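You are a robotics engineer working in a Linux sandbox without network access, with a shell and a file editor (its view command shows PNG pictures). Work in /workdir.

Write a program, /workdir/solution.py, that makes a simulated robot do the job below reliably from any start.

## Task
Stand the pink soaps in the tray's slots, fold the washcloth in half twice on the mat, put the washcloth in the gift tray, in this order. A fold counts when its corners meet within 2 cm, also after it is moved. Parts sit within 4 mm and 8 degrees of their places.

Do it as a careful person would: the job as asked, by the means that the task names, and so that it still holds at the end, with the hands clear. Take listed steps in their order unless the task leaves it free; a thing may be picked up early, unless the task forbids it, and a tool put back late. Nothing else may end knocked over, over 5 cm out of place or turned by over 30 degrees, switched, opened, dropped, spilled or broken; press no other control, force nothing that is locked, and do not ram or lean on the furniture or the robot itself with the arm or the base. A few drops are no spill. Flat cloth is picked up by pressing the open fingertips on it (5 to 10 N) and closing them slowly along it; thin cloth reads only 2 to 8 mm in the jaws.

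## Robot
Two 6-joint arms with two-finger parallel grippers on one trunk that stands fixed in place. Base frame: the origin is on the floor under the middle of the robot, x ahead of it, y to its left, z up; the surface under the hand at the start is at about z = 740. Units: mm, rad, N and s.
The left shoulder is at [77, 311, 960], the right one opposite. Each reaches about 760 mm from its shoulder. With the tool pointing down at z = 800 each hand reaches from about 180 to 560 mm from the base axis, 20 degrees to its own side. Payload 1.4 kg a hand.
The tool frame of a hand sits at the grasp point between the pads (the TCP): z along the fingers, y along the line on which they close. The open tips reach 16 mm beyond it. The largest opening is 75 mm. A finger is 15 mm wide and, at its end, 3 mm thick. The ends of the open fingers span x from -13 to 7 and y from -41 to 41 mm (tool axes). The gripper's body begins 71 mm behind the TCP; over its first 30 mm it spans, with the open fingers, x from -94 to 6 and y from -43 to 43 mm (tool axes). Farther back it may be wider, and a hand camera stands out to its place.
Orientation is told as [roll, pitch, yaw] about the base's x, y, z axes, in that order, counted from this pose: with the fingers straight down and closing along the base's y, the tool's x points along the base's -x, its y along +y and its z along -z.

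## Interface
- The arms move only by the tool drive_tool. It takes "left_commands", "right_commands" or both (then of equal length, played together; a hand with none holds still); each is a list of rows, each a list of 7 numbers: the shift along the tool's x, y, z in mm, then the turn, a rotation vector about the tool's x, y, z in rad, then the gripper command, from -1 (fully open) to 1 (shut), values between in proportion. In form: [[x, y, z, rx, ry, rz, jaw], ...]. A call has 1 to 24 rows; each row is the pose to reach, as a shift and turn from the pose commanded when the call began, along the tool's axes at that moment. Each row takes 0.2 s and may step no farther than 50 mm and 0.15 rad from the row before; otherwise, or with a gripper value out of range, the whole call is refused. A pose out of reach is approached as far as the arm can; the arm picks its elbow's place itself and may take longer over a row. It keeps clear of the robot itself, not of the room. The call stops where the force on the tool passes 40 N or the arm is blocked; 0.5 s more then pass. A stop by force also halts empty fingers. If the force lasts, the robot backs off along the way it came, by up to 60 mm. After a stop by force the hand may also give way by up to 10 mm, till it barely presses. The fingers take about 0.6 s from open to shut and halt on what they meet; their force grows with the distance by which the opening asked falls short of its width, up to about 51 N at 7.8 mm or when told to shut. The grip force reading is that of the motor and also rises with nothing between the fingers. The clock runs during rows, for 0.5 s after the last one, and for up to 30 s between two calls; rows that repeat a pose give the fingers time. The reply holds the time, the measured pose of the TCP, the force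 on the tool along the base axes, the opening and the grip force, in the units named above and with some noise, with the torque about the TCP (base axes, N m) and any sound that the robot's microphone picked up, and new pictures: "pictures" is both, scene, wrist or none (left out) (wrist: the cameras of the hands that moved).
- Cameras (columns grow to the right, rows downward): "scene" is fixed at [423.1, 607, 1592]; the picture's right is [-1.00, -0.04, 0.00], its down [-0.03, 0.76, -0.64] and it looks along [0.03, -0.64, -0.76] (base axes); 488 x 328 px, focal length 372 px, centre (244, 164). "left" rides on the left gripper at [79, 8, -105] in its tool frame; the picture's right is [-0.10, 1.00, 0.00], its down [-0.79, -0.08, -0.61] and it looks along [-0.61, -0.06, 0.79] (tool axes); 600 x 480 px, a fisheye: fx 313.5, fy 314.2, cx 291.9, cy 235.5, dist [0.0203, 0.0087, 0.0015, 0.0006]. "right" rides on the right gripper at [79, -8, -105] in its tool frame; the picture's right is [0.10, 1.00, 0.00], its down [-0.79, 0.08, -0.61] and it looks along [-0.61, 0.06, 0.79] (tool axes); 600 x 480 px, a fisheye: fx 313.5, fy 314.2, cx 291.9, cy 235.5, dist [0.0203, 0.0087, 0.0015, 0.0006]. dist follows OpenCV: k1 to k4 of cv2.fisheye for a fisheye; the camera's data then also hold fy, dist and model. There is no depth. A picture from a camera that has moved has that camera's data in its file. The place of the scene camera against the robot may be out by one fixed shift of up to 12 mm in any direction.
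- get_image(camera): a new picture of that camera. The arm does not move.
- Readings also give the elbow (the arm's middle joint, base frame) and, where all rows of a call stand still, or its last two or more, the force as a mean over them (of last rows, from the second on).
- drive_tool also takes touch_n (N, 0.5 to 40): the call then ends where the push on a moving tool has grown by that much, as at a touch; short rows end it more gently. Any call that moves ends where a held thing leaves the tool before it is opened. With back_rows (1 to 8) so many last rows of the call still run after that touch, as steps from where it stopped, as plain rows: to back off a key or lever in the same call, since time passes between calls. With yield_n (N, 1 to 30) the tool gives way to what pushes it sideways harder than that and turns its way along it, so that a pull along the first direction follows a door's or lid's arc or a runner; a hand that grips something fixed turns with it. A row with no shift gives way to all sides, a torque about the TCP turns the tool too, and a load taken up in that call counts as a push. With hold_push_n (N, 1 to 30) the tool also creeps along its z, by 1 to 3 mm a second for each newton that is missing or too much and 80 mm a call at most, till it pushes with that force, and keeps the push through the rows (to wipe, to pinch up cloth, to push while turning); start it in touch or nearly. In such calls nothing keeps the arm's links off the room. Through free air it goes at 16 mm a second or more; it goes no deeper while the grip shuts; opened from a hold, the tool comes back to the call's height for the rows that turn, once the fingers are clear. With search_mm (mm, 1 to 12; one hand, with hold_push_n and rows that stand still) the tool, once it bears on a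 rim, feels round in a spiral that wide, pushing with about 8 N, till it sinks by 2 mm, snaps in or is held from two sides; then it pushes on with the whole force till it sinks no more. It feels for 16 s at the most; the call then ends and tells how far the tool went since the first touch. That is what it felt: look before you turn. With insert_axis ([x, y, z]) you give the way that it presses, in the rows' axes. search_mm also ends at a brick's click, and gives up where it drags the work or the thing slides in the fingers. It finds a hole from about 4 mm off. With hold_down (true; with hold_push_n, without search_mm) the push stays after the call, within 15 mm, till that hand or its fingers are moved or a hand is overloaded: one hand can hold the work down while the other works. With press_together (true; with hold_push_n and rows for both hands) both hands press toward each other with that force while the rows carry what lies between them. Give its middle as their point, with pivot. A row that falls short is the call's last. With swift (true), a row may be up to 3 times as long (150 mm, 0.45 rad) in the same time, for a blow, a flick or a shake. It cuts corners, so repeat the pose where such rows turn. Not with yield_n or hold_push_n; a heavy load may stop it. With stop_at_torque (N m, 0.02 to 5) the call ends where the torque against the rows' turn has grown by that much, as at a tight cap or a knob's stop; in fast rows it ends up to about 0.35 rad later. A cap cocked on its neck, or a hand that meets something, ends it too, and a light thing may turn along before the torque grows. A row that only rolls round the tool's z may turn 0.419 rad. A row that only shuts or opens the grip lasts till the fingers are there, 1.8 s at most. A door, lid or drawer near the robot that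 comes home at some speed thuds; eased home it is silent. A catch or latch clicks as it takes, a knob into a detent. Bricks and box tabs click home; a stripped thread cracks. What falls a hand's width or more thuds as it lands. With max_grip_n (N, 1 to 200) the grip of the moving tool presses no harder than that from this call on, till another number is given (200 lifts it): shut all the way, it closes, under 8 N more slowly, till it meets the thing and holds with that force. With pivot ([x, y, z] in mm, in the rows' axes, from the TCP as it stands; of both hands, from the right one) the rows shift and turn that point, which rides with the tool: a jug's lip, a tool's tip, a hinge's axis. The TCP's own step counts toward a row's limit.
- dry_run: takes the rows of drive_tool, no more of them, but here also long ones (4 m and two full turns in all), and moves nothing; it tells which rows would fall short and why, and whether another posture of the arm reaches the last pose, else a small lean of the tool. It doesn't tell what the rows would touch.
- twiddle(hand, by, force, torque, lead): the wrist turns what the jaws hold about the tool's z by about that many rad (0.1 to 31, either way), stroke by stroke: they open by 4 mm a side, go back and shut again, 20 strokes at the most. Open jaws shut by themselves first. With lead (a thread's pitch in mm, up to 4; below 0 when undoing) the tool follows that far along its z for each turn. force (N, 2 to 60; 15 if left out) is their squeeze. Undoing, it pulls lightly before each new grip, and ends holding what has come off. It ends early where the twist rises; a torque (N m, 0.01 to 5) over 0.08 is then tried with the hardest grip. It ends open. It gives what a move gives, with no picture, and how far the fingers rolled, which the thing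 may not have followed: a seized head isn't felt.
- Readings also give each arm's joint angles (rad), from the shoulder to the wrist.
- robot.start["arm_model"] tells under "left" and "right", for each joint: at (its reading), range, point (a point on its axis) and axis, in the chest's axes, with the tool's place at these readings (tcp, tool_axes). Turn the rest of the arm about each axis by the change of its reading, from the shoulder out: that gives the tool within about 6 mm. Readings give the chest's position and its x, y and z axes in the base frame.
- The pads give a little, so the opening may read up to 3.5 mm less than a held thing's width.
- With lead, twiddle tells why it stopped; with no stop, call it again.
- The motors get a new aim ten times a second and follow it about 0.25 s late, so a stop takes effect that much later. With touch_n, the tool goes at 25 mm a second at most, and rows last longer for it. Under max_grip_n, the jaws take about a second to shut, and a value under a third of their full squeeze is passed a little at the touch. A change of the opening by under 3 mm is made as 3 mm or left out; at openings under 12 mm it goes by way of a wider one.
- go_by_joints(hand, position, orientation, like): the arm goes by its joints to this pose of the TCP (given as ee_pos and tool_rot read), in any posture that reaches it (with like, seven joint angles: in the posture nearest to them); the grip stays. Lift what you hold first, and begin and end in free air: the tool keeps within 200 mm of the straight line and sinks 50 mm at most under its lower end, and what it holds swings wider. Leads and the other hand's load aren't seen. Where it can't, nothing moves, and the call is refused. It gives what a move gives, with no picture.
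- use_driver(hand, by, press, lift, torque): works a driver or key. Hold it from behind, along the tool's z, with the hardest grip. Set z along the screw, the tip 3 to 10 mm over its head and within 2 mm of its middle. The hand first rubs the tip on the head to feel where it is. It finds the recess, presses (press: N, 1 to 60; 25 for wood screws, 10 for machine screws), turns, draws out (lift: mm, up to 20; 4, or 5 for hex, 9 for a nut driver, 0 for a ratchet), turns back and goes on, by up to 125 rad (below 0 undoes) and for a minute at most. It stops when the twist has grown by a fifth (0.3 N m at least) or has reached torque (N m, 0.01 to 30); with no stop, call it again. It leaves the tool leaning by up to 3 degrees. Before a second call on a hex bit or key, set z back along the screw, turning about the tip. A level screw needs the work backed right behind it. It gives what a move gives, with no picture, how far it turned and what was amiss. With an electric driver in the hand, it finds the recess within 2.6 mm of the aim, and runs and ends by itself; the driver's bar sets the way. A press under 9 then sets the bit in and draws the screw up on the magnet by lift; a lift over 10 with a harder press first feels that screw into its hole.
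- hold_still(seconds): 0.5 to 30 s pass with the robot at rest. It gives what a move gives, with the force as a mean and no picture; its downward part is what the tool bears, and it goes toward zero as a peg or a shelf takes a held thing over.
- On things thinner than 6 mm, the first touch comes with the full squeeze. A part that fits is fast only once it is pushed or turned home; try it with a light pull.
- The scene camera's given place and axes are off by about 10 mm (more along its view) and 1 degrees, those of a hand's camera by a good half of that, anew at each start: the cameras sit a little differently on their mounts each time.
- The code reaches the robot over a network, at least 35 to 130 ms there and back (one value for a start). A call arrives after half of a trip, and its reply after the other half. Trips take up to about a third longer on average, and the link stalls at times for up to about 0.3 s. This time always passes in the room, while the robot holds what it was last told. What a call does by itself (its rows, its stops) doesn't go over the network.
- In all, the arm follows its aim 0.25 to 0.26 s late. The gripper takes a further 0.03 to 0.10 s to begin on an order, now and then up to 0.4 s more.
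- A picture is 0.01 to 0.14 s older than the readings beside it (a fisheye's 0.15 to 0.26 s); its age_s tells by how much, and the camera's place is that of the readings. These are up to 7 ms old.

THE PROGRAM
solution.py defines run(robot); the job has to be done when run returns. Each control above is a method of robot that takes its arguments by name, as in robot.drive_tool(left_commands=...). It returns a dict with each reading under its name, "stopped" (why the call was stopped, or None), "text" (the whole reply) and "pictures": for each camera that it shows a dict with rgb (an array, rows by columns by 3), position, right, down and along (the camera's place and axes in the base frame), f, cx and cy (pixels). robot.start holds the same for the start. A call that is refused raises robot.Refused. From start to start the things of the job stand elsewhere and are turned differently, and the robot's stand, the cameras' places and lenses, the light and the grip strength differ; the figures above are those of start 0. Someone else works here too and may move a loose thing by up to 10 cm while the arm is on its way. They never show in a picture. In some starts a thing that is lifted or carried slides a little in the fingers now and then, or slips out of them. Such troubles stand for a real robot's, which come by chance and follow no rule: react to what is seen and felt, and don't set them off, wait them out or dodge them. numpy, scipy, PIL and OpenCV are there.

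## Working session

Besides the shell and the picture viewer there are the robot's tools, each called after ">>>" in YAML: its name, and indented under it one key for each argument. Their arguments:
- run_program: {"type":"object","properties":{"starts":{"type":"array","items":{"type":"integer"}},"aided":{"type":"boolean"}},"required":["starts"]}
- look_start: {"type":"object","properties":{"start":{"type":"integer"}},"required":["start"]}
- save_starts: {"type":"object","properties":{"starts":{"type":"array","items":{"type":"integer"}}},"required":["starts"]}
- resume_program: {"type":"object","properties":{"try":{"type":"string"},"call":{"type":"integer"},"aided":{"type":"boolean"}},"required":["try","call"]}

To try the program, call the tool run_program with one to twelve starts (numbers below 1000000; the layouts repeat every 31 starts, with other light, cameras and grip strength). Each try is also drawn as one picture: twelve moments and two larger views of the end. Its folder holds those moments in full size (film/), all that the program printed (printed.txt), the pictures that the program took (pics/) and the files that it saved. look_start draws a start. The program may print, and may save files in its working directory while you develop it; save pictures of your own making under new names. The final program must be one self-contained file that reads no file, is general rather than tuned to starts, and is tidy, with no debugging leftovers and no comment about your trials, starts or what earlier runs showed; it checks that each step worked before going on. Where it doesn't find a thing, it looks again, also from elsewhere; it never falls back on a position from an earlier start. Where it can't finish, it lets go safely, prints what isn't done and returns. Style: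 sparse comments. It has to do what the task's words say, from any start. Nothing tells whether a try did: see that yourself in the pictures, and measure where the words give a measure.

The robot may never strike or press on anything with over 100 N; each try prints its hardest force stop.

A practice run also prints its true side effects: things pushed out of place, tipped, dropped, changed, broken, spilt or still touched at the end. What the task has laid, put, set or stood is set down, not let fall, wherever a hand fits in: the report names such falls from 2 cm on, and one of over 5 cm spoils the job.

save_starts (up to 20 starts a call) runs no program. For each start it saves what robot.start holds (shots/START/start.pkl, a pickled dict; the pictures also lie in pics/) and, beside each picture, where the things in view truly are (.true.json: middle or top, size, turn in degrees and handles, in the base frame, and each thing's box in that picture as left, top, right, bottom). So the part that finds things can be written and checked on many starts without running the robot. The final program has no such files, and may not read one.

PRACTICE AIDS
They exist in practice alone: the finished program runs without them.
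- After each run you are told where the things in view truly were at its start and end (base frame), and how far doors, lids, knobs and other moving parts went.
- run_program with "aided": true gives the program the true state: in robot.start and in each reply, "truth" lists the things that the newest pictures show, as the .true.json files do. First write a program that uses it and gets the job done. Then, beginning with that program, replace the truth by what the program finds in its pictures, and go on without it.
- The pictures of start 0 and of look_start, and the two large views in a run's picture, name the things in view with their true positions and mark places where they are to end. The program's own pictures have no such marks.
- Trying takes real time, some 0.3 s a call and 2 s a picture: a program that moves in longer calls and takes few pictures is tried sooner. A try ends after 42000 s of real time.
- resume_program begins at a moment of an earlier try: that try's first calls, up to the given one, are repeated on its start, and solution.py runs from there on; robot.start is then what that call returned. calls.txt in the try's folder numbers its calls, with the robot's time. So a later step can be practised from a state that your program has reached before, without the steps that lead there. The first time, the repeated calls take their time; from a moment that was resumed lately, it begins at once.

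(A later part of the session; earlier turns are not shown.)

```bash
cd /workdir && cat src/e_cloth_sight.py src/h_main.py && cat dev/hooks.py
```

```text
# ---------------------------------------------------------------- seeing the cloth
# A frame of the cloth is [x, y, heading, hand]; hand is 1, or -1 where its y axis is mirrored.
# A stop of the fingers is [x, y, z, the heading along which they close].

CLOTH_HALF = 137.75
FLAT, HALF, QUARTER = CLOTH_HALF * np.array([[1, 1], [0.5, 1], [0.5, 0.5]])
LAYER = 6.0
HEM = 1.0


def placed(frames, stops, z=MAT_Z):
    """Stops that are given in the cloth's frame, in the base frame; for one frame or many."""
    x, y, turn, hand = np.moveaxis(np.asarray(frames, float), -1, 0)[..., None]
    a, b, height, closing = np.asarray(stops, float).T
    c, s = np.cos(turn), np.sin(turn)
    return np.stack(np.broadcast_arrays(x + c * a - s * hand * b, y + s * a + c * hand * b, z + height, turn + hand * closing), -1)


def spots(frame, xy, z):
    """Points that are given in the cloth's frame, in the base frame."""
    xy = np.asarray(xy, float)
    return placed(frame, np.pad(xy.reshape(-1, 2), ((0, 0), (0, 2))), z)[:, :3].reshape(*xy.shape[:-1], 3)


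def moved(frames, along=0.0, across=0.0, turn=0.0, hand=1):
    """Frames shifted along their own axes, turned and mirrored."""
    stop = placed(frames, [[along, across, 0, turn]])[..., 0, :]
    return np.stack([stop[..., 0], stop[..., 1], stop[..., 3], np.asarray(frames)[..., 3] * hand], -1)


def in_frame(frame, points):
    out = direction(frame[2])
    return (points - frame[:2]) @ np.array([out, frame[3] * out[::-1] * [-1, 1]]).T


def rim(half, step=8.0, inset=10.0):
    """Stops round a rectangle, heading out of it; and for each the side that it is on."""
    stops = []
    for side in range(4):
        out, reach, span = direction(side * np.pi / 2), half[side % 2], half[1 - side % 2] - inset
        stops += [[*(reach * out + t * out[::-1] * [-1, 1]), 0, side * np.pi / 2] for t in np.linspace(-span, span, int(2 * span / step) + 1)]
    return np.array(stops), np.round(np.array(stops)[:, 3] / (np.pi / 2)).astype(int)


def edges_across(view, points):
    """For strips of points that run out of the cloth: the index at which its top layer ends, and at which all of it does."""
    seen = ndimage.minimum_filter1d(view.look_up(view.open, points).min(-1) > 0.9, 13)
    cloth = view.look_up(view.yellow(), points).mean(-1) > 0.5
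    slope = ndimage.gaussian_filter1d(view.look_up(np.log(view.grey + 2), points).mean(-1), 2.0, order=1)
    sharp = np.abs(slope - ndimage.median_filter(slope, (1, 41))) * seen
    peaks = (sharp > max(0.007, 7 * np.median(sharp))) & (sharp == ndimage.maximum_filter1d(sharp, 9))
    found = np.full((len(points), 2), np.nan)
    for ends, rims, inside, visible in zip(found, peaks, cloth, seen):
        outer = np.argmax(~inside & visible) - 4
        if outer > 20 and visible[outer - 20:outer].all():
            ends[:] = min([*np.nonzero(rims)[0], outer]), outer
    return found


def line_start(along, across):
    """Where the straight line begins that most of these points lie on."""
    known = np.isfinite(across)
    if known.mean() < 0.5:
        raise Surprise("a corner of the washcloth can't be made out")
    slopes = np.linspace(-0.25, 0.25, 51)[:, None]
    starts = across[known] - slopes * along[known]
    middles = np.median(starts, axis=1, keepdims=True)
    return middles[np.argmin(np.minimum(np.abs(starts - middles), 1.5).mean(1) + 2 * np.abs(slopes[:, 0])), 0]


def corner_layers(view, frame, corner, z):
    """From a view straight down on a corner of the cloth: where in the frame its top layer ends, and where all layers do."""
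    out, across = np.sign(corner), np.arange(-48, 30, 0.25)
    top, outer = np.array(corner, float), np.array(corner, float)
    for first in (30, 9):
        along = first + np.arange(0, 40, 4.0)
        for k in (0, 1):
            inward = along[:, None, None] + np.arange(-4, 4.1, 0.5)
            strips = np.broadcast_arrays(corner[k] + out[k] * across[:, None], top[1 - k] - out[1 - k] * inward)[::1 - 2 * k]
            ends = across[0] + 0.25 * edges_across(view, spots(frame, np.stack(strips, -1), z))
            top[k], outer[k] = (corner[k] + out[k] * (line_start(along, end) - HEM) for end in ends.T)
    return top, outer


def edge_end(view, frame, corner, z, k):
    """Follow the outline along the edge that faces the frame's axis k toward a corner: where does it first turn off?"""
    out, steps = np.sign(corner), np.arange(-45, 35, 0.25)
    strips = np.broadcast_arrays(steps, steps[:, None])[::1 - 2 * k]
    points = spots(frame, corner + out * np.stack(strips, -1), z)
    labels = ndimage.label(cv2.morphologyEx(np.uint8(view.look_up(view.yellow(), points) > 0.5), cv2.MORPH_OPEN, disc(3)))[0]
    cloth = (labels == labels[0, 0]) & (labels > 0)
    if not cloth.any() or cloth[-1].any() or cloth[:, -1].any():
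        raise Surprise("a corner of the washcloth can't be made out")
    reach = np.where(cloth, steps, -99).max(1)
    score = ndimage.uniform_filter1d(reach, 5) + 0.7 * steps
    last = score[:np.argmax(np.maximum.accumulate(score) - score > 0.8) + 1].argmax()
    return corner + out * (np.array([reach[max(last - 8, 0)], steps[last] + 1])[::1 - 2 * k] - HEM)


class Outline:
    """The cloth as seen from above in some views, at the height of its edges."""

    def __init__(self, views, near, z):
        self.grid, self.z = Grid(near, np.array([320, 320]), 1.25), z
        points = self.grid.points(z)
        seen = np.array([view.look_up(view.open, points) for view in views]) > 0.99
        share = np.where(seen, [view.look_up(view.yellow(), points) for view in views], 1).min(0) * seen.any(0)
        labels, count = ndimage.label(cv2.morphologyEx((share > 0.5).astype(np.uint8), cv2.MORPH_OPEN, disc(2)))
        if count == 0:
            raise Surprise("the washcloth was not found")
        self.mask = ndimage.binary_fill_holes(labels == np.bincount(labels.ravel())[1:].argmax() + 1)
        self.depth = ndimage.distance_transform_edt(self.mask) * self.grid.step
        self.area = self.mask.sum() * self.grid.step ** 2
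        self.centre = self.grid.xy[self.mask].mean(0)
        contour = max(cv2.findContours(self.mask.astype(np.uint8), cv2.RETR_EXTERNAL, cv2.CHAIN_APPROX_NONE)[0], key=len)[:, 0, ::-1]
        self.whole = ndimage.minimum_filter(seen.any(0), 7, mode="constant")[tuple(contour.T)].mean() > 0.99
        contour = ndimage.gaussian_filter1d(self.grid.place(contour), 1.5, axis=0, mode="wrap")
        length = np.r_[0, np.cumsum(norm(np.diff(contour, axis=0)))]
        self.contour = np.array([np.interp(np.arange(0, length[-1]), length, axis) for axis in contour.T]).T

    def beyond(self, stops, reach=30.0):
        """How far beyond each stop, along its heading, the cloth ends."""
        steps = np.arange(0.25 - reach, reach, 0.5)[:, None]
        return 0.5 * self.grid.read(self.mask, stops[:, None, :2] + steps * direction(stops[:, 3])[:, None]).sum(1) - reach

    def fit(self, frame, stops):
        """The frame in which the stops lie on the outline, and how far that is from each."""
        slopes = np.c_[direction(stops[:, 3]), stops[:, 0] * np.sin(stops[:, 3]) - stops[:, 1] * np.cos(stops[:, 3])]
        for scale in (20, 10, 5, 3, 2, 2):
            miss = self.beyond(placed(frame, stops))
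            weights = 1 / np.sqrt(1 + (miss / scale) ** 2)
            frame = moved(frame, *np.linalg.lstsq(slopes * weights[:, None], miss * weights, rcond=1e-4)[0])
        return frame, self.beyond(placed(frame, stops))

    def extremes(self):
        """The four points of the outline that span the most."""
        hull = cv2.convexHull(self.contour[::3].astype(np.float32))[:, 0]
        spans = hull - hull[:, None]
        areas = spans[:, :, None, 0] * spans[:, None, :, 1] - spans[:, :, None, 1] * spans[:, None, :, 0]
        i, j = np.unravel_index(np.ptp(areas, axis=2).argmax(), areas.shape[:2])
        return hull[[i, j, areas[i, j].argmax(), areas[i, j].argmin()]]

    def flat_frame(self, guess):
        """The frame of a cloth that lies about as guessed; None unless it is smooth all round."""
        frame, miss = self.fit(np.r_[self.centre, guess[2:]], rim(FLAT, 4, 14)[0])
        miss = ndimage.median_filter(miss, 7, mode="wrap")
        note('  flat?', frame, np.percentile(miss, [0, 4, 50, 96, 100]))  #dev
        return frame if miss.min() > -7 and miss.max() < 9 else None

    def folded_frame(self, guess, half, creases):
        """The frame of a folded cloth that lies about as guessed, laid along its creases; and how far each side is off."""
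        stops, side = rim(half, 5, 22)
        frame = np.r_[self.centre, guess[2:]]
        for _ in range(2):
            frame = self.fit(frame, stops[np.isin(side, creases)])[0]
            miss = self.beyond(placed(frame, stops))
            off = np.array([np.median(miss[side == k]) for k in range(4)])
        note('  folded?', frame, off, [np.percentile(miss[side == k], [5, 95]).round().tolist() for k in range(4)])  #dev
        return frame, off

    def corners(self):
        """What may be corners of the cloth: place, heading into the cloth and doubt, the likeliest first."""
        def chord(first, last):
            return np.roll(self.contour, -last, axis=0) - np.roll(self.contour, -first, axis=0)

        def between(a, b):
            return np.abs(wrap(heading(a) - heading(b)))

        ahead, behind = unit(chord(6, 26)), unit(chord(-6, -26))
        inward = unit(ahead + behind)
        obtuse, blunt = between(ahead, behind) - np.pi / 2, np.abs(between(chord(0, 9), chord(0, -9)) - between(ahead, behind))
        askew = np.minimum(np.abs(between(chord(6, 100), chord(-6, -100)) - np.pi / 2), 0.5)
        doubt = 0.3 * obtuse + 2.5 * np.maximum(obtuse, 0) + blunt + 2.5 * askew
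        doubt += 1.5 * np.minimum(norm(self.contour[:, None] - self.extremes()).min(1) / 30, 1)
        doubt[self.grid.read(self.depth, self.contour + 25 * inward) < 8] = np.inf
        best = np.nonzero((doubt == ndimage.minimum_filter1d(doubt, 61, mode="wrap")) & (doubt < 4.5))[0]
        return [(at_height(self.contour[i], MAT_Z), heading(inward[i]), doubt[i]) for i in best[np.argsort(doubt[best])]]

    def agrees_with(self, view):
        """Whether a later view shows the cloth in the same place."""
        points = self.grid.points(self.z)
        there = (self.depth > 8) & view.sees(points)
        return there.sum() < 300 or view.look_up(np.maximum(view.yellow(), 1 - view.lit), points)[there].mean() > 0.93


# ---------------------------------------------------------------- the job

def run(robot):
    rig = Rig(robot)
    soaps = Soaps(rig)
    cloth = Washcloth(rig, soaps)
    try:
        Survey(rig).run()
        soaps.run()
        note('SOAPS DONE')  #dev
        cloth.run()
        note('CLOTH DONE', cloth_truth(rig))  #dev
        soaps.recount()
        print("Done.")
    except (Trouble, robot.Refused) as trouble:
        note('TROUBLE', trouble)  #dev
        steps = ["standing the soaps in the slots", "folding the washcloth", "laying it in the tray"]
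        print("Not done: %s (%s)." % (", ".join(steps[len(soaps.filled) == len(SLOT_YS):]), trouble))
    for step in (soaps.set_aside, rig.draw_back, lambda: rig.park(*rig.arms)):
        with contextlib.suppress(Trouble, robot.Refused):
            step()
import pickle, os, time
np.set_printoptions(precision=2,suppress=True,linewidth=220)
_T={'t':0.0,'n':0,'k':0}
def note(*a):
    s=' '.join(f'{x:.2f}' if isinstance(x,(float,np.floating)) else str(x) for x in a)
    if '/runs/' in os.getcwd():
        with open('log.txt','a') as f: f.write(f"[{_T['n']} {_T['t']:.0f}s] {s}\n")
    else: print(s)
def keep(name,obj):
    if '/runs/' in os.getcwd():
        _T['k']+=1
        with open(f"k{_T['k']:03d}_{name}.pkl",'wb') as f: pickle.dump(obj,f)
def bgr(view): return np.clip(view.rgb[:,:,::-1]*190/view.level,0,255).astype(np.uint8)
def show_fit(fit,k=2,crop=False):
    out=[]
    for v in dict.fromkeys(m[0] for m in fit.marks):
        im=cv2.resize(bgr(v),None,fx=k,fy=k,interpolation=cv2.INTER_CUBIC)
        for m in fit.marks:
            if m[0] is not v: continue
            for a,b,f in zip(*m[1:]):
                if np.abs(a).max()>2000: continue
                cv2.circle(im,tuple(np.int32((a*k+(k-1)/2)*8)),7,(0,255,0) if f else (255,80,0),-1,cv2.LINE_AA,3)
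                if f: cv2.circle(im,tuple(np.int32((b*k+(k-1)/2)*8)),5,(0,0,255),-1,cv2.LINE_AA,3)
        if crop:
            P=np.vstack([m[1] for m in fit.marks if m[0] is v]); c=np.int32((P.min(0)+P.max(0))/2*k); r=int(crop*k)
            c=np.clip(c,0,im.shape[1::-1]); im=np.pad(im,((r,r),(r,r),(0,0)))[c[1]:c[1]+2*r,c[0]:c[0]+2*r]
        out.append(im)
    return out
def snap(name,im):
    if '/runs/' in os.getcwd():
        _T['k']+=1; cv2.imwrite(f"d{_T['k']:03d}_{name}.jpg",im,[cv2.IMWRITE_JPEG_QUALITY,88])
def calibrated(robot):
    rig=Rig(robot); key='/workdir/ck/cal_%s.pkl'%('_'.join('%.1f'%v for v in rig.scene_pose[0]))
    if os.path.exists(key):
        d=pickle.load(open(key,'rb'))
        for a in rig.arms: a.__dict__.update(d[a.name])
        rig.scene_pose,rig.scene_white,mat=d['scene']; rig.mat=mat
        for a in rig.arms:
            if robot.start[a.name+'_gripper_force']>15: a.jaw=0
        if robot.start['time_s']<1: rig.stay(rig.arms,2,{a:75 for a in rig.arms}); rig.park(*rig.arms)
    else:
        Survey(rig).run(); mat=rig.mat
        d={a.name:{k:getattr(a,k) for k in ('errors','white','hidden','tips','mounts')} for a in rig.arms}; d['scene']=(rig.scene_pose,rig.scene_white,mat)
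        pickle.dump(d,open(key,'wb'))
    return rig,mat
def truth(name,key=None):
    return [t for t in (_T.get('truth') or []) if t['name']==name and (key is None or key in t)]
def shot(rig,tag,cams=('scene','left','right')):
    ims=[]
    for c in cams[::-1]:
        im=rig.picture(c)['rgb'][:,:,::-1]
        if c=='scene': im=cv2.resize(im[40:,90:400],None,fx=480/288,fy=480/288,interpolation=cv2.INTER_CUBIC)[:480]
        else: im=im[:400,60:540]; im=np.pad(im,((0,80),(0,0),(0,0)))
        ims.append(np.clip(im*(200/np.percentile(im,90)),0,255).astype(np.uint8))
    im=np.ascontiguousarray(np.hstack(ims[::-1])); cv2.putText(im,tag,(5,20),0,0.7,(0,0,255),2); snap(tag,im)
    t=truth('washcloth')
    note(tag,*[(a.name[0],np.round(a.pose[0]).astype(int).tolist(),round(a.width,1),np.round(a.force).astype(int).tolist()) for a in rig.arms],*([np.int32(t[0]['own_corners']).tolist(),t[0].get('lies_open'),t[0].get('top_z')] if t else []))
def snap_fit(tag,fit,crop=False,k=2):
    if _T.get('fits'):
        ims=show_fit(fit,k,crop); h=max(i.shape[0] for i in ims); im=np.hstack([np.pad(i,((0,h-i.shape[0]),(0,0),(0,0))) for i in ims])
        cv2.putText(im,'%s %d/%d'%(tag,fit.support,fit.in_sight),(5,20),0,0.6,(0,0,255),2); snap(tag,im); _T.setdefault('ims',[]).append(im)
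def keep_views(tag,views,*more): keep(tag,([v.source for v in views],*more))
def show_pose(p): return np.r_[p[0],np.degrees(heading(p[1][:,0]))]
def diff(a,b): return np.r_[to_local(b,a[0]),np.degrees(rotvec(b[1].T@a[1]))]
_MATS=[[x,y,0] for x in (388,438,488) for y in (-90,-40,10)]+[[423,-338,0],[387,-303,0]]
def true_corners(rig,fresh=True):
    if not _T.get('truth'): return None
    if fresh: rig.picture('scene')
    t=truth('washcloth')
    if not t: return None
    off=at_height(rig.mat[0]-min(_MATS,key=lambda p:norm(p-at_height(rig.mat[0],0))),0)
    return np.array(t[0]['own_corners'])+off
def cloth_truth(rig):
    C=true_corners(rig)
    if C is None: return ''
    fr=_T.get('frame')
    if fr is not None:
        D=C[:,:2]-fr[:2]; u=direction(fr[2]); C=np.c_[D@u,fr[3]*(D@(u[::-1]*[-1,1])),C[:,2]]
    return 'C '+' '.join('(%.0f,%.0f,%.0f)'%(c[0],c[1],c[2]-MAT_Z) for c in C)+' span %.0f'%max(norm((a-b)[:2]) for a in C for b in C)
def outline_picture(o,views):
    pts=o.grid.points(o.z); ims=[]
    for v in views:
        im=np.ascontiguousarray(v.look_up(bgr(v),pts))
        cv2.polylines(im,[np.int32((o.contour-o.grid.origin)/o.grid.step)[:,::-1]],True,(255,0,0),1)
        for p,h,d in o.corners():
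            a=np.int32((p[:2]-o.grid.origin)/o.grid.step)[::-1]; cv2.circle(im,tuple(map(int,a)),4,(0,0,255),1)
        im=np.ascontiguousarray(im[::-1,::-1])
        for p,h,d in o.corners():
            a=np.array(o.grid.shape)[::-1]-np.int32((p[:2]-o.grid.origin)/o.grid.step)[::-1]; cv2.putText(im,'%.1f'%d,(int(a[0])+5,int(a[1])),0,0.5,(0,0,255),1)
        ims.append(im[66:-66,66:-66])
    return np.hstack(ims)
def snap_outline(o,views): snap('outline',outline_picture(o,views))
def resumed(robot):
    rig,mat=calibrated(robot); soaps=Soaps(rig); key='/workdir/ck/tray_%s.pkl'%('_'.join('%.1f'%v for v in rig.scene_pose[0]))
    if os.path.exists(key): soaps.tray,soaps.filled,heaps=pickle.load(open(key,'rb'))
    else:
        import json,re
        S=int(re.search(r'start(\d+)',os.getcwd()).group(1))%31
        t=[x for c in ('scene','right','left') for x in json.load(open(f'/workdir/shots/{S}/pics/000_{c}.true.json'))['things'] if x['name']=='gift tray' and 'centre' in x][0]
        turn=[v for k,v in t.items() if 'turn' in k or 'yaw' in k][0]
        soaps.tray=(np.array(t.get('centre',t.get('top')),float),rot_z(np.radians(turn))); soaps.filled=[0,1,2,3]
        soaps.take_stock(); heaps=[h.__dict__|{'grid':h.grid.__dict__} for h in (soaps.cloth,soaps.bystanders)]; pickle.dump((soaps.tray,soaps.filled,heaps),open(key,'wb'))
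    for i,h in enumerate(heaps):
        g=Grid.__new__(Grid); g.__dict__.update(h['grid']); heaps[i]=Heap(g,h['mask'],h['top'])
    soaps.cloth,soaps.bystanders=heaps
    soaps.scene=rig.scene_view()
    return rig,Washcloth(rig,soaps)
def collect(w,frame,corner,z,tag):
    rig=w.rig; place=placed(frame,[[*corner,0,0]],z)[0,:3]; arm=w.nearer_arm(place); views=[]; got=[]
    for u,v in ((0,0),(0.29,0.29),(0,1.0),(0.71,0.71),(1.2,0)):
        d=placed(frame,[[u*np.sign(corner[0]),v*np.sign(corner[1]),1,0]],0)[0,:3]-at_height(frame,0)
        views.append(rig.look_from(arm,place,unit(d))); e=views[-1].pose[0]
        got.append(np.r_[(in_frame(frame,e[:2])-corner)*np.sign(corner)/(e[2]-z),norm(e-place)/100].round(1).tolist())
    keep_views('rim_'+tag,views,frame,corner,z,true_corners(rig)); note('collected',tag,got)
def local_corners(rig,frame): return in_frame(frame,true_corners(rig)[:,:2])
def true_near(rig,frame,corner):
    C=true_corners(rig,False)
    if C is None: return ''
    L=np.c_[in_frame(frame,C[:,:2]),C[:,2]-MAT_Z]; L=L[norm(L[:,:2]-corner)<70]
    return 'true '+' '.join('(%.0f,%.0f,%.0f)'%tuple(c) for c in L[np.argsort(L[:,2])])
def cloth_only(robot):
    rig,mat=calibrated(robot); soaps=Soaps(rig); soaps.take_stock(); loose=soaps.loose
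    return rig,Washcloth(rig,soaps)
```

```bash
cd /workdir && grep -nE "FOLD|STOW|SURPRISE|plan |QUARTER|UNFOLD|spread |TROUBLE|SOAPS" runs/079_start73/log.txt | cut -c1-230 | head -70; cat dev/lib.py dev/off.py
```

```text
71:[141 273s] SURPRISE a soap is no longer where it was
99:[192 392s] SURPRISE a soap slipped out of the fingers
156:[288 599s] SOAPS DONE
159:[299 617s]   plan [413.72  74.49   5.49   1.     1.  ] cost 4.03 2.27 [('left', [[-31.0, 10.0], [29.0, 30.0]]), ('right', [[136.0, 46.0], [59.0, 30.0]])]
160:[299 617s]   plan [393.73  74.66   0.25   1.     1.  ] cost 0.42 0.38 [('left', [[-31.0, 10.0], [-31.0, 30.0]]), ('right', [[55.0, 10.0], [59.0, 30.0]])]
169:[322 665s]   plan [393.73  74.66   0.25   1.    -1.  ] cost 1.83 1.69 [('left', [[108.0, -20.0], [-61.0, 30.0]]), ('right', [[107.0, 10.0], [29.0, 30.0]])]
178:[347 711s]   plan [393.73  74.66   0.25   1.    -1.  ] cost 3.15 1.24 [('left', [[-77.0, 30.0], [-31.0, 30.0]]), ('right', [[-49.0, 0.0], [29.0, 30.0]])]
179:[347 711s]   plan [454.07 114.13   5.23   1.    -1.  ] cost 11.52 2.62 [('left', [[44.0, 10.0], [-16.0, 30.0]]), ('right', [[131.0, 40.0], [44.0, 46.0]])]
188:[372 771s]   plan [433.9   94.31   0.25   1.     1.  ] cost 0.96 2.21 [('left', [[24.0, -20.0], [89.0, -20.0]]), ('right', [[147.0, 10.0], [59.0, 30.0]])]
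198:[397 816s]   plan [376.99  -9.19  -0.01   1.   440.73 103.72   0.18   1.    -1.  ] cost 5.10 0.27 [('left', [[-80.0, 0.0], [-91.0, 0.0]]), ('right', [[100.0, 30.0], [89.0, 30.0]])]
199:[398 816s] FOLD 1 -1.00 C (139,-128,8) (-134,-140,3) (-138,137,3) (137,139,10) span 389
215:[434 882s] SURPRISE a corner of the washcloth can't be made out
222:[451 905s]   plan <<run_path>.Task object at 0x7fa319364fd0> cost 0.74 0.00 [('left', [[19.0, 0.0], [19.0, 0.0]])]
227:[468 929s] SURPRISE a corner of the washcloth can't be made out
234:[486 957s]   plan <<run_path>.Task object at 0x7fa319365550> cost 0.72 0.00 [('left', [[13.0, 0.0], [13.0, 0.0]])]
240:[504 982s]   plan right cost 4.40 0.00 [('right', [[-0.0, 0.0], [-0.0, 0.0]])]
241:[505 982s] FOLD 2 [371.45  -9.68  -0.01  -1.  ] -0.71 C (-69,138,3) (-66,124,9) (-64,-152,11) (-71,-140,2) span 290
249:[527 1022s] QUARTER [367.71  61.02  -0.07  -1.  ] C (-65,-55,33) (-65,-68,21) (-65,-74,10) (-71,-65,2) span 19
251:[530 1025s]   spread 17.9
252:[530 1025s]   plan <<run_path>.Task object at 0x7fa319365350> cost 0.73 0.00 [('left', [[52.0, 0.0], [52.0, 0.0]])]
257:[542 1042s]   spread 14.5
258:[542 1042s]   plan <<run_path>.Task object at 0x7fa319365450> cost 0.74 0.00 [('left', [[-12.0, 0.0], [-12.0, 0.0]])]
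263:[553 1057s]   spread 12.9
269:[564 1083s] SURPRISE the folded washcloth can't be brought to the tray
273:[573 1096s] QUARTER [368.5   62.64  -0.05  -1.  ] C (-72,-60,32) (-69,-73,19) (-65,-75,9) (-70,-65,3) span 16
275:[576 1101s]   spread 13.0
281:[585 1121s] SURPRISE the folded washcloth can't be brought to the tray
285:[594 1131s] QUARTER [366.19  62.33  -0.06  -1.  ] C (-70,-60,32) (-67,-72,19) (-63,-74,9) (-69,-64,3) span 16
287:[597 1134s]   spread 12.8
293:[607 1158s] SURPRISE the folded washcloth can't be brought to the tray
297:[616 1173s]   plan [353.38  35.01   1.56   1.     0.  ] cost 1.83 0.27 [('left', [[-3.0, 10.0], [-31.0, 30.0]])]
298:[616 1173s] UNFOLD
310:[640 1212s]   plan [393.73  74.66   0.25   1.    -1.  ] cost 1.17 1.92 [('left', [[-19.0, 10.0], [-91.0, 40.0]]), ('right', [[117.0, 0.0], [59.0, 20.0]])]
311:[640 1212s]   plan [393.73  74.66   0.25   1.    -1.  ] cost 0.44 0.38 [('left', [[-49.0, 10.0], [-31.0, 30.0]]), ('right', [[36.0, 10.0], [59.0, 30.0]])]
313:[642 1246s] SURPRISE the washcloth is no longer where it was
317:[651 1264s]   plan [393.73  74.66   0.25   1.    -1.  ] cost 1.09 1.21 [('left', [[96.0, 0.0], [-61.0, 30.0]]), ('right', [[116.0, 10.0], [29.0, 30.0]])]
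318:[651 1264s]   plan [393.73  74.66   0.25   1.    -1.  ] cost 0.44 0.38 [('left', [[-54.0, 10.0], [-31.0, 30.0]]), ('right', [[34.0, 10.0], [59.0, 30.0]])]
327:[676 1324s]   plan [413.9   94.49   1.82  -1.     1.  ] cost 9.28 3.06 [('left', [[41.0, 10.0], [-31.0, 52.0]]), ('right', [[98.0, 30.0], [89.0, 40.0]])]
328:[676 1324s]   plan [413.72  74.49   5.49   1.    -1.  ] cost 6.08 1.23 [('left', [[-9.0, 10.0], [29.0, 30.0]]), ('right', [[71.0, 30.0], [59.0, 30.0]])]
329:[676 1324s]   plan [413.72  74.49   5.49   1.     1.  ] cost 2.98 1.72 [('left', [[-109.0, 10.0], [-61.0, 40.0]]), ('right', [[19.0, 30.0], [89.0, 30.0]])]
338:[701 1384s]   plan [393.73  74.66   0.25   1.     1.  ] cost 2.11 1.78 [('left', [[-67.0, 30.0], [-31.0, 30.0]]), ('right', [[-52.0, 10.0], [59.0, 30.0]])]
347:[726 1436s]   plan [413.72  74.49   5.49   1.     1.  ] cost 2.79 1.55 [('left', [[-98.0, 10.0], [-61.0, 40.0]]), ('right', [[10.0, 10.0], [89.0, 30.0]])]
356:[750 1486s]   plan [393.73  74.66   0.25   1.     1.  ] cost 2.09 2.86 [('left', [[-101.0, 40.0], [-61.0, 30.0]]), ('right', [[143.0, -10.0], [29.0, 30.0]])]
365:[776 1540s]   plan [393.73  74.66   0.25   1.    -1.  ] cost 1.09 2.50 [('left', [[-86.0, 20.0], [-61.0, 30.0]]), ('right', [[139.0, -10.0], [29.0, 30.0]])]
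375:[801 1589s]   plan [376.99  -9.19  -0.01   1.   399.85  75.16   0.25   1.    -1.  ] cost 4.83 0.12 [('left', [[-76.0, 0.0], [-91.0, 0.0]]), ('right', [[104.0, 20.0], [89.0, 20.0]])]
376:[802 1589s] FOLD 1 -1.00 C (138,-137,4) (141,128,2) (-137,134,1) (-135,-140,3) span 386
399:[849 1679s]   plan <<run_path>.Task object at 0x7fa319365550> cost 0.74 0.00 [('left', [[31.0, 0.0], [31.0, 0.0]])]
405:[866 1702s]   plan right cost 4.41 0.00 [('right', [[-0.0, 0.0], [-0.0, 0.0]])]
406:[867 1702s] FOLD 2 [371.2  -10.52  -0.01  -1.  ] -1.71 C (-72,139,4) (-70,-139,5) (-64,-149,5) (-65,127,9) span 288
414:[889 1738s] QUARTER [367.05  56.88  -0.11  -1.  ] C (-73,-55,22) (-73,-64,6) (-67,-71,7) (-65,-69,20) span 17
416:[892 1741s]   spread 16.8
417:[892 1741s]   plan <<run_path>.Task object at 0x7fa3193655d0> cost 0.75 0.00 [('left', [[-8.0, 0.0], [-8.0, 0.0]])]
422:[904 1756s]   spread 14.7
428:[913 1773s] SURPRISE the folded washcloth can't be brought to the tray
432:[922 1782s] QUARTER [365.98  59.88  -0.09  -1.  ] C (-70,-60,22) (-70,-63,5) (-65,-73,5) (-62,-74,20) span 16
434:[925 1787s]   spread 14.9
440:[935 1811s] SURPRISE the folded washcloth can't be brought to the tray
444:[944 1822s] QUARTER [367.8   61.13  -0.1   -1.  ] C (-72,-58,22) (-72,-61,5) (-67,-71,5) (-64,-72,20) span 16
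446:[947 1826s]   spread 15.4
452:[956 1847s] SURPRISE the folded washcloth can't be brought to the tray
456:[964 1859s]   plan [353.38  35.01   1.56   1.     0.  ] cost 2.08 0.27 [('left', [[-2.0, 0.0], [-31.0, 30.0]])]
457:[964 1859s] UNFOLD
465:[987 1908s]   plan [393.73  74.66   0.25   1.    -1.  ] cost 0.55 0.38 [('left', [[-53.0, 10.0], [-31.0, 30.0]]), ('right', [[-30.0, 10.0], [59.0, 30.0]])]
474:[1010 1953s]   plan [393.73  74.66   0.25   1.    -1.  ] cost 1.17 0.93 [('left', [[95.0, -10.0], [-61.0, 30.0]]), ('right', [[135.0, 0.0], [59.0, 20.0]])]
483:[1036 2012s]   plan [413.72  74.49   3.92   1.     0.  ] cost 2.04 0.57 [('left', [[-109.0, 10.0], [-76.0, 46.0]])]
494:[1061 2072s]   plan [413.72  74.49   3.92   1.     0.  ] cost 1.42 0.57 [('left', [[-58.0, 10.0], [-76.0, 46.0]])]
503:[1083 2111s]   plan [393.9   94.66  -0.01   1.     0.  ] cost 1.30 0.30 [('left', [[-63.0, 20.0], [-61.0, 30.0]])]
512:[1105 2155s]   plan [393.73  74.66   0.25   1.     1.  ] cost 4.16 2.32 [('left', [[-69.0, 10.0], [-61.0, 30.0]]), ('right', [[43.0, 20.0], [-1.0, 40.0]])]
513:[1105 2155s]   plan [413.9   94.49   4.97   1.    -1.  ] cost 13.36 4.40 [('left', [[20.0, 10.0], [-1.0, 30.0]]), ('right', [[141.0, 46.0], [89.0, 52.0]])]
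522:[1128 2212s]   plan [393.73  74.66   0.25   1.    -1.  ] cost 1.06 1.09 [('left', [[-115.0, 30.0], [-61.0, 30.0]]), ('right', [[128.0, 10.0], [29.0, 30.0]])]
import glob,pickle,json,time,os,sys
for _f in sorted(glob.glob('/workdir/src/*.py')): exec(compile(open(_f).read(),_f,'exec'))
exec(compile(open('/workdir/dev/hooks.py').read(),'hooks','exec'))
np.set_printoptions(precision=2,suppress=True,linewidth=220)
def things(s):
    o={}
    for c in ['scene','right','left']:
        for t in json.load(open(f'/workdir/shots/{s%31}/pics/000_{c}.true.json'))['things']: o[(t['name'],tuple(t.get('centre',t.get('top'))))]=t
    return list(o.values())
def sheet(ims,n,f=1.0,name='out/a.png'):
    h=max(i.shape[0] for i in ims); w=max(i.shape[1] for i in ims)
    ims=[np.pad(i if i.ndim==3 else np.dstack([i]*3),((0,h-i.shape[0]),(0,w-i.shape[1]),(0,0))) for i in ims]
    while len(ims)%n: ims.append(ims[0]*0)
    im=np.vstack([np.hstack(ims[i:i+n]) for i in range(0,len(ims),n)]).astype(np.uint8)
    cv2.imwrite('/workdir/'+name,cv2.resize(im,None,fx=f,fy=f,interpolation=cv2.INTER_AREA if f<1 else cv2.INTER_CUBIC))
exec(open('/workdir/dev/lib.py').read())
class Rb:
    def __init__(s,S): s.start=pickle.load(open(f'/workdir/shots/{S}/start.pkl','rb'))
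    def get_image(s,camera): return {'stopped':None,'text':'','pictures':s.start['pictures']}
def setup(S):
    rig=Rig(Rb(S)); T=things(S)
    mat=[t for t in T if t['name']=='mat'][0]; tray=[t for t in T if t['name']=='gift tray' and 'centre' in t][0]
    c=np.array(mat['top'],float); yaw=heading(c)+wrap(np.radians(mat['yaw'])-heading(c),np.pi/2)
    rig.mat=(at_height(c,MAT_Z),rot_z(yaw))
    soaps=Soaps(rig); soaps.tray=(at_height(tray['centre'],TABLE_Z),rot_z(np.radians(tray['yaw']))); soaps.filled=[0,1,2,3]
    bar=[t for t in T if 'banded' in t['name']]
    soaps.bystanders=[Box((np.array(b['centre'],float),rot_z(np.radians(b['yaw']))),np.array(b['size'])/2) for b in bar[:1]+[dict(centre=[0,0,0],yaw=0,size=[1,1,1])]][0]; soaps.cloth=Box((np.zeros(3),np.eye(3)),[1,1,1])
    for a in rig.arms: a.q=a.goal=rig.rests[a]
    cloth=[t for t in T if t['name']=='washcloth'][0]
    return rig,Washcloth(rig,soaps),cloth,T
```

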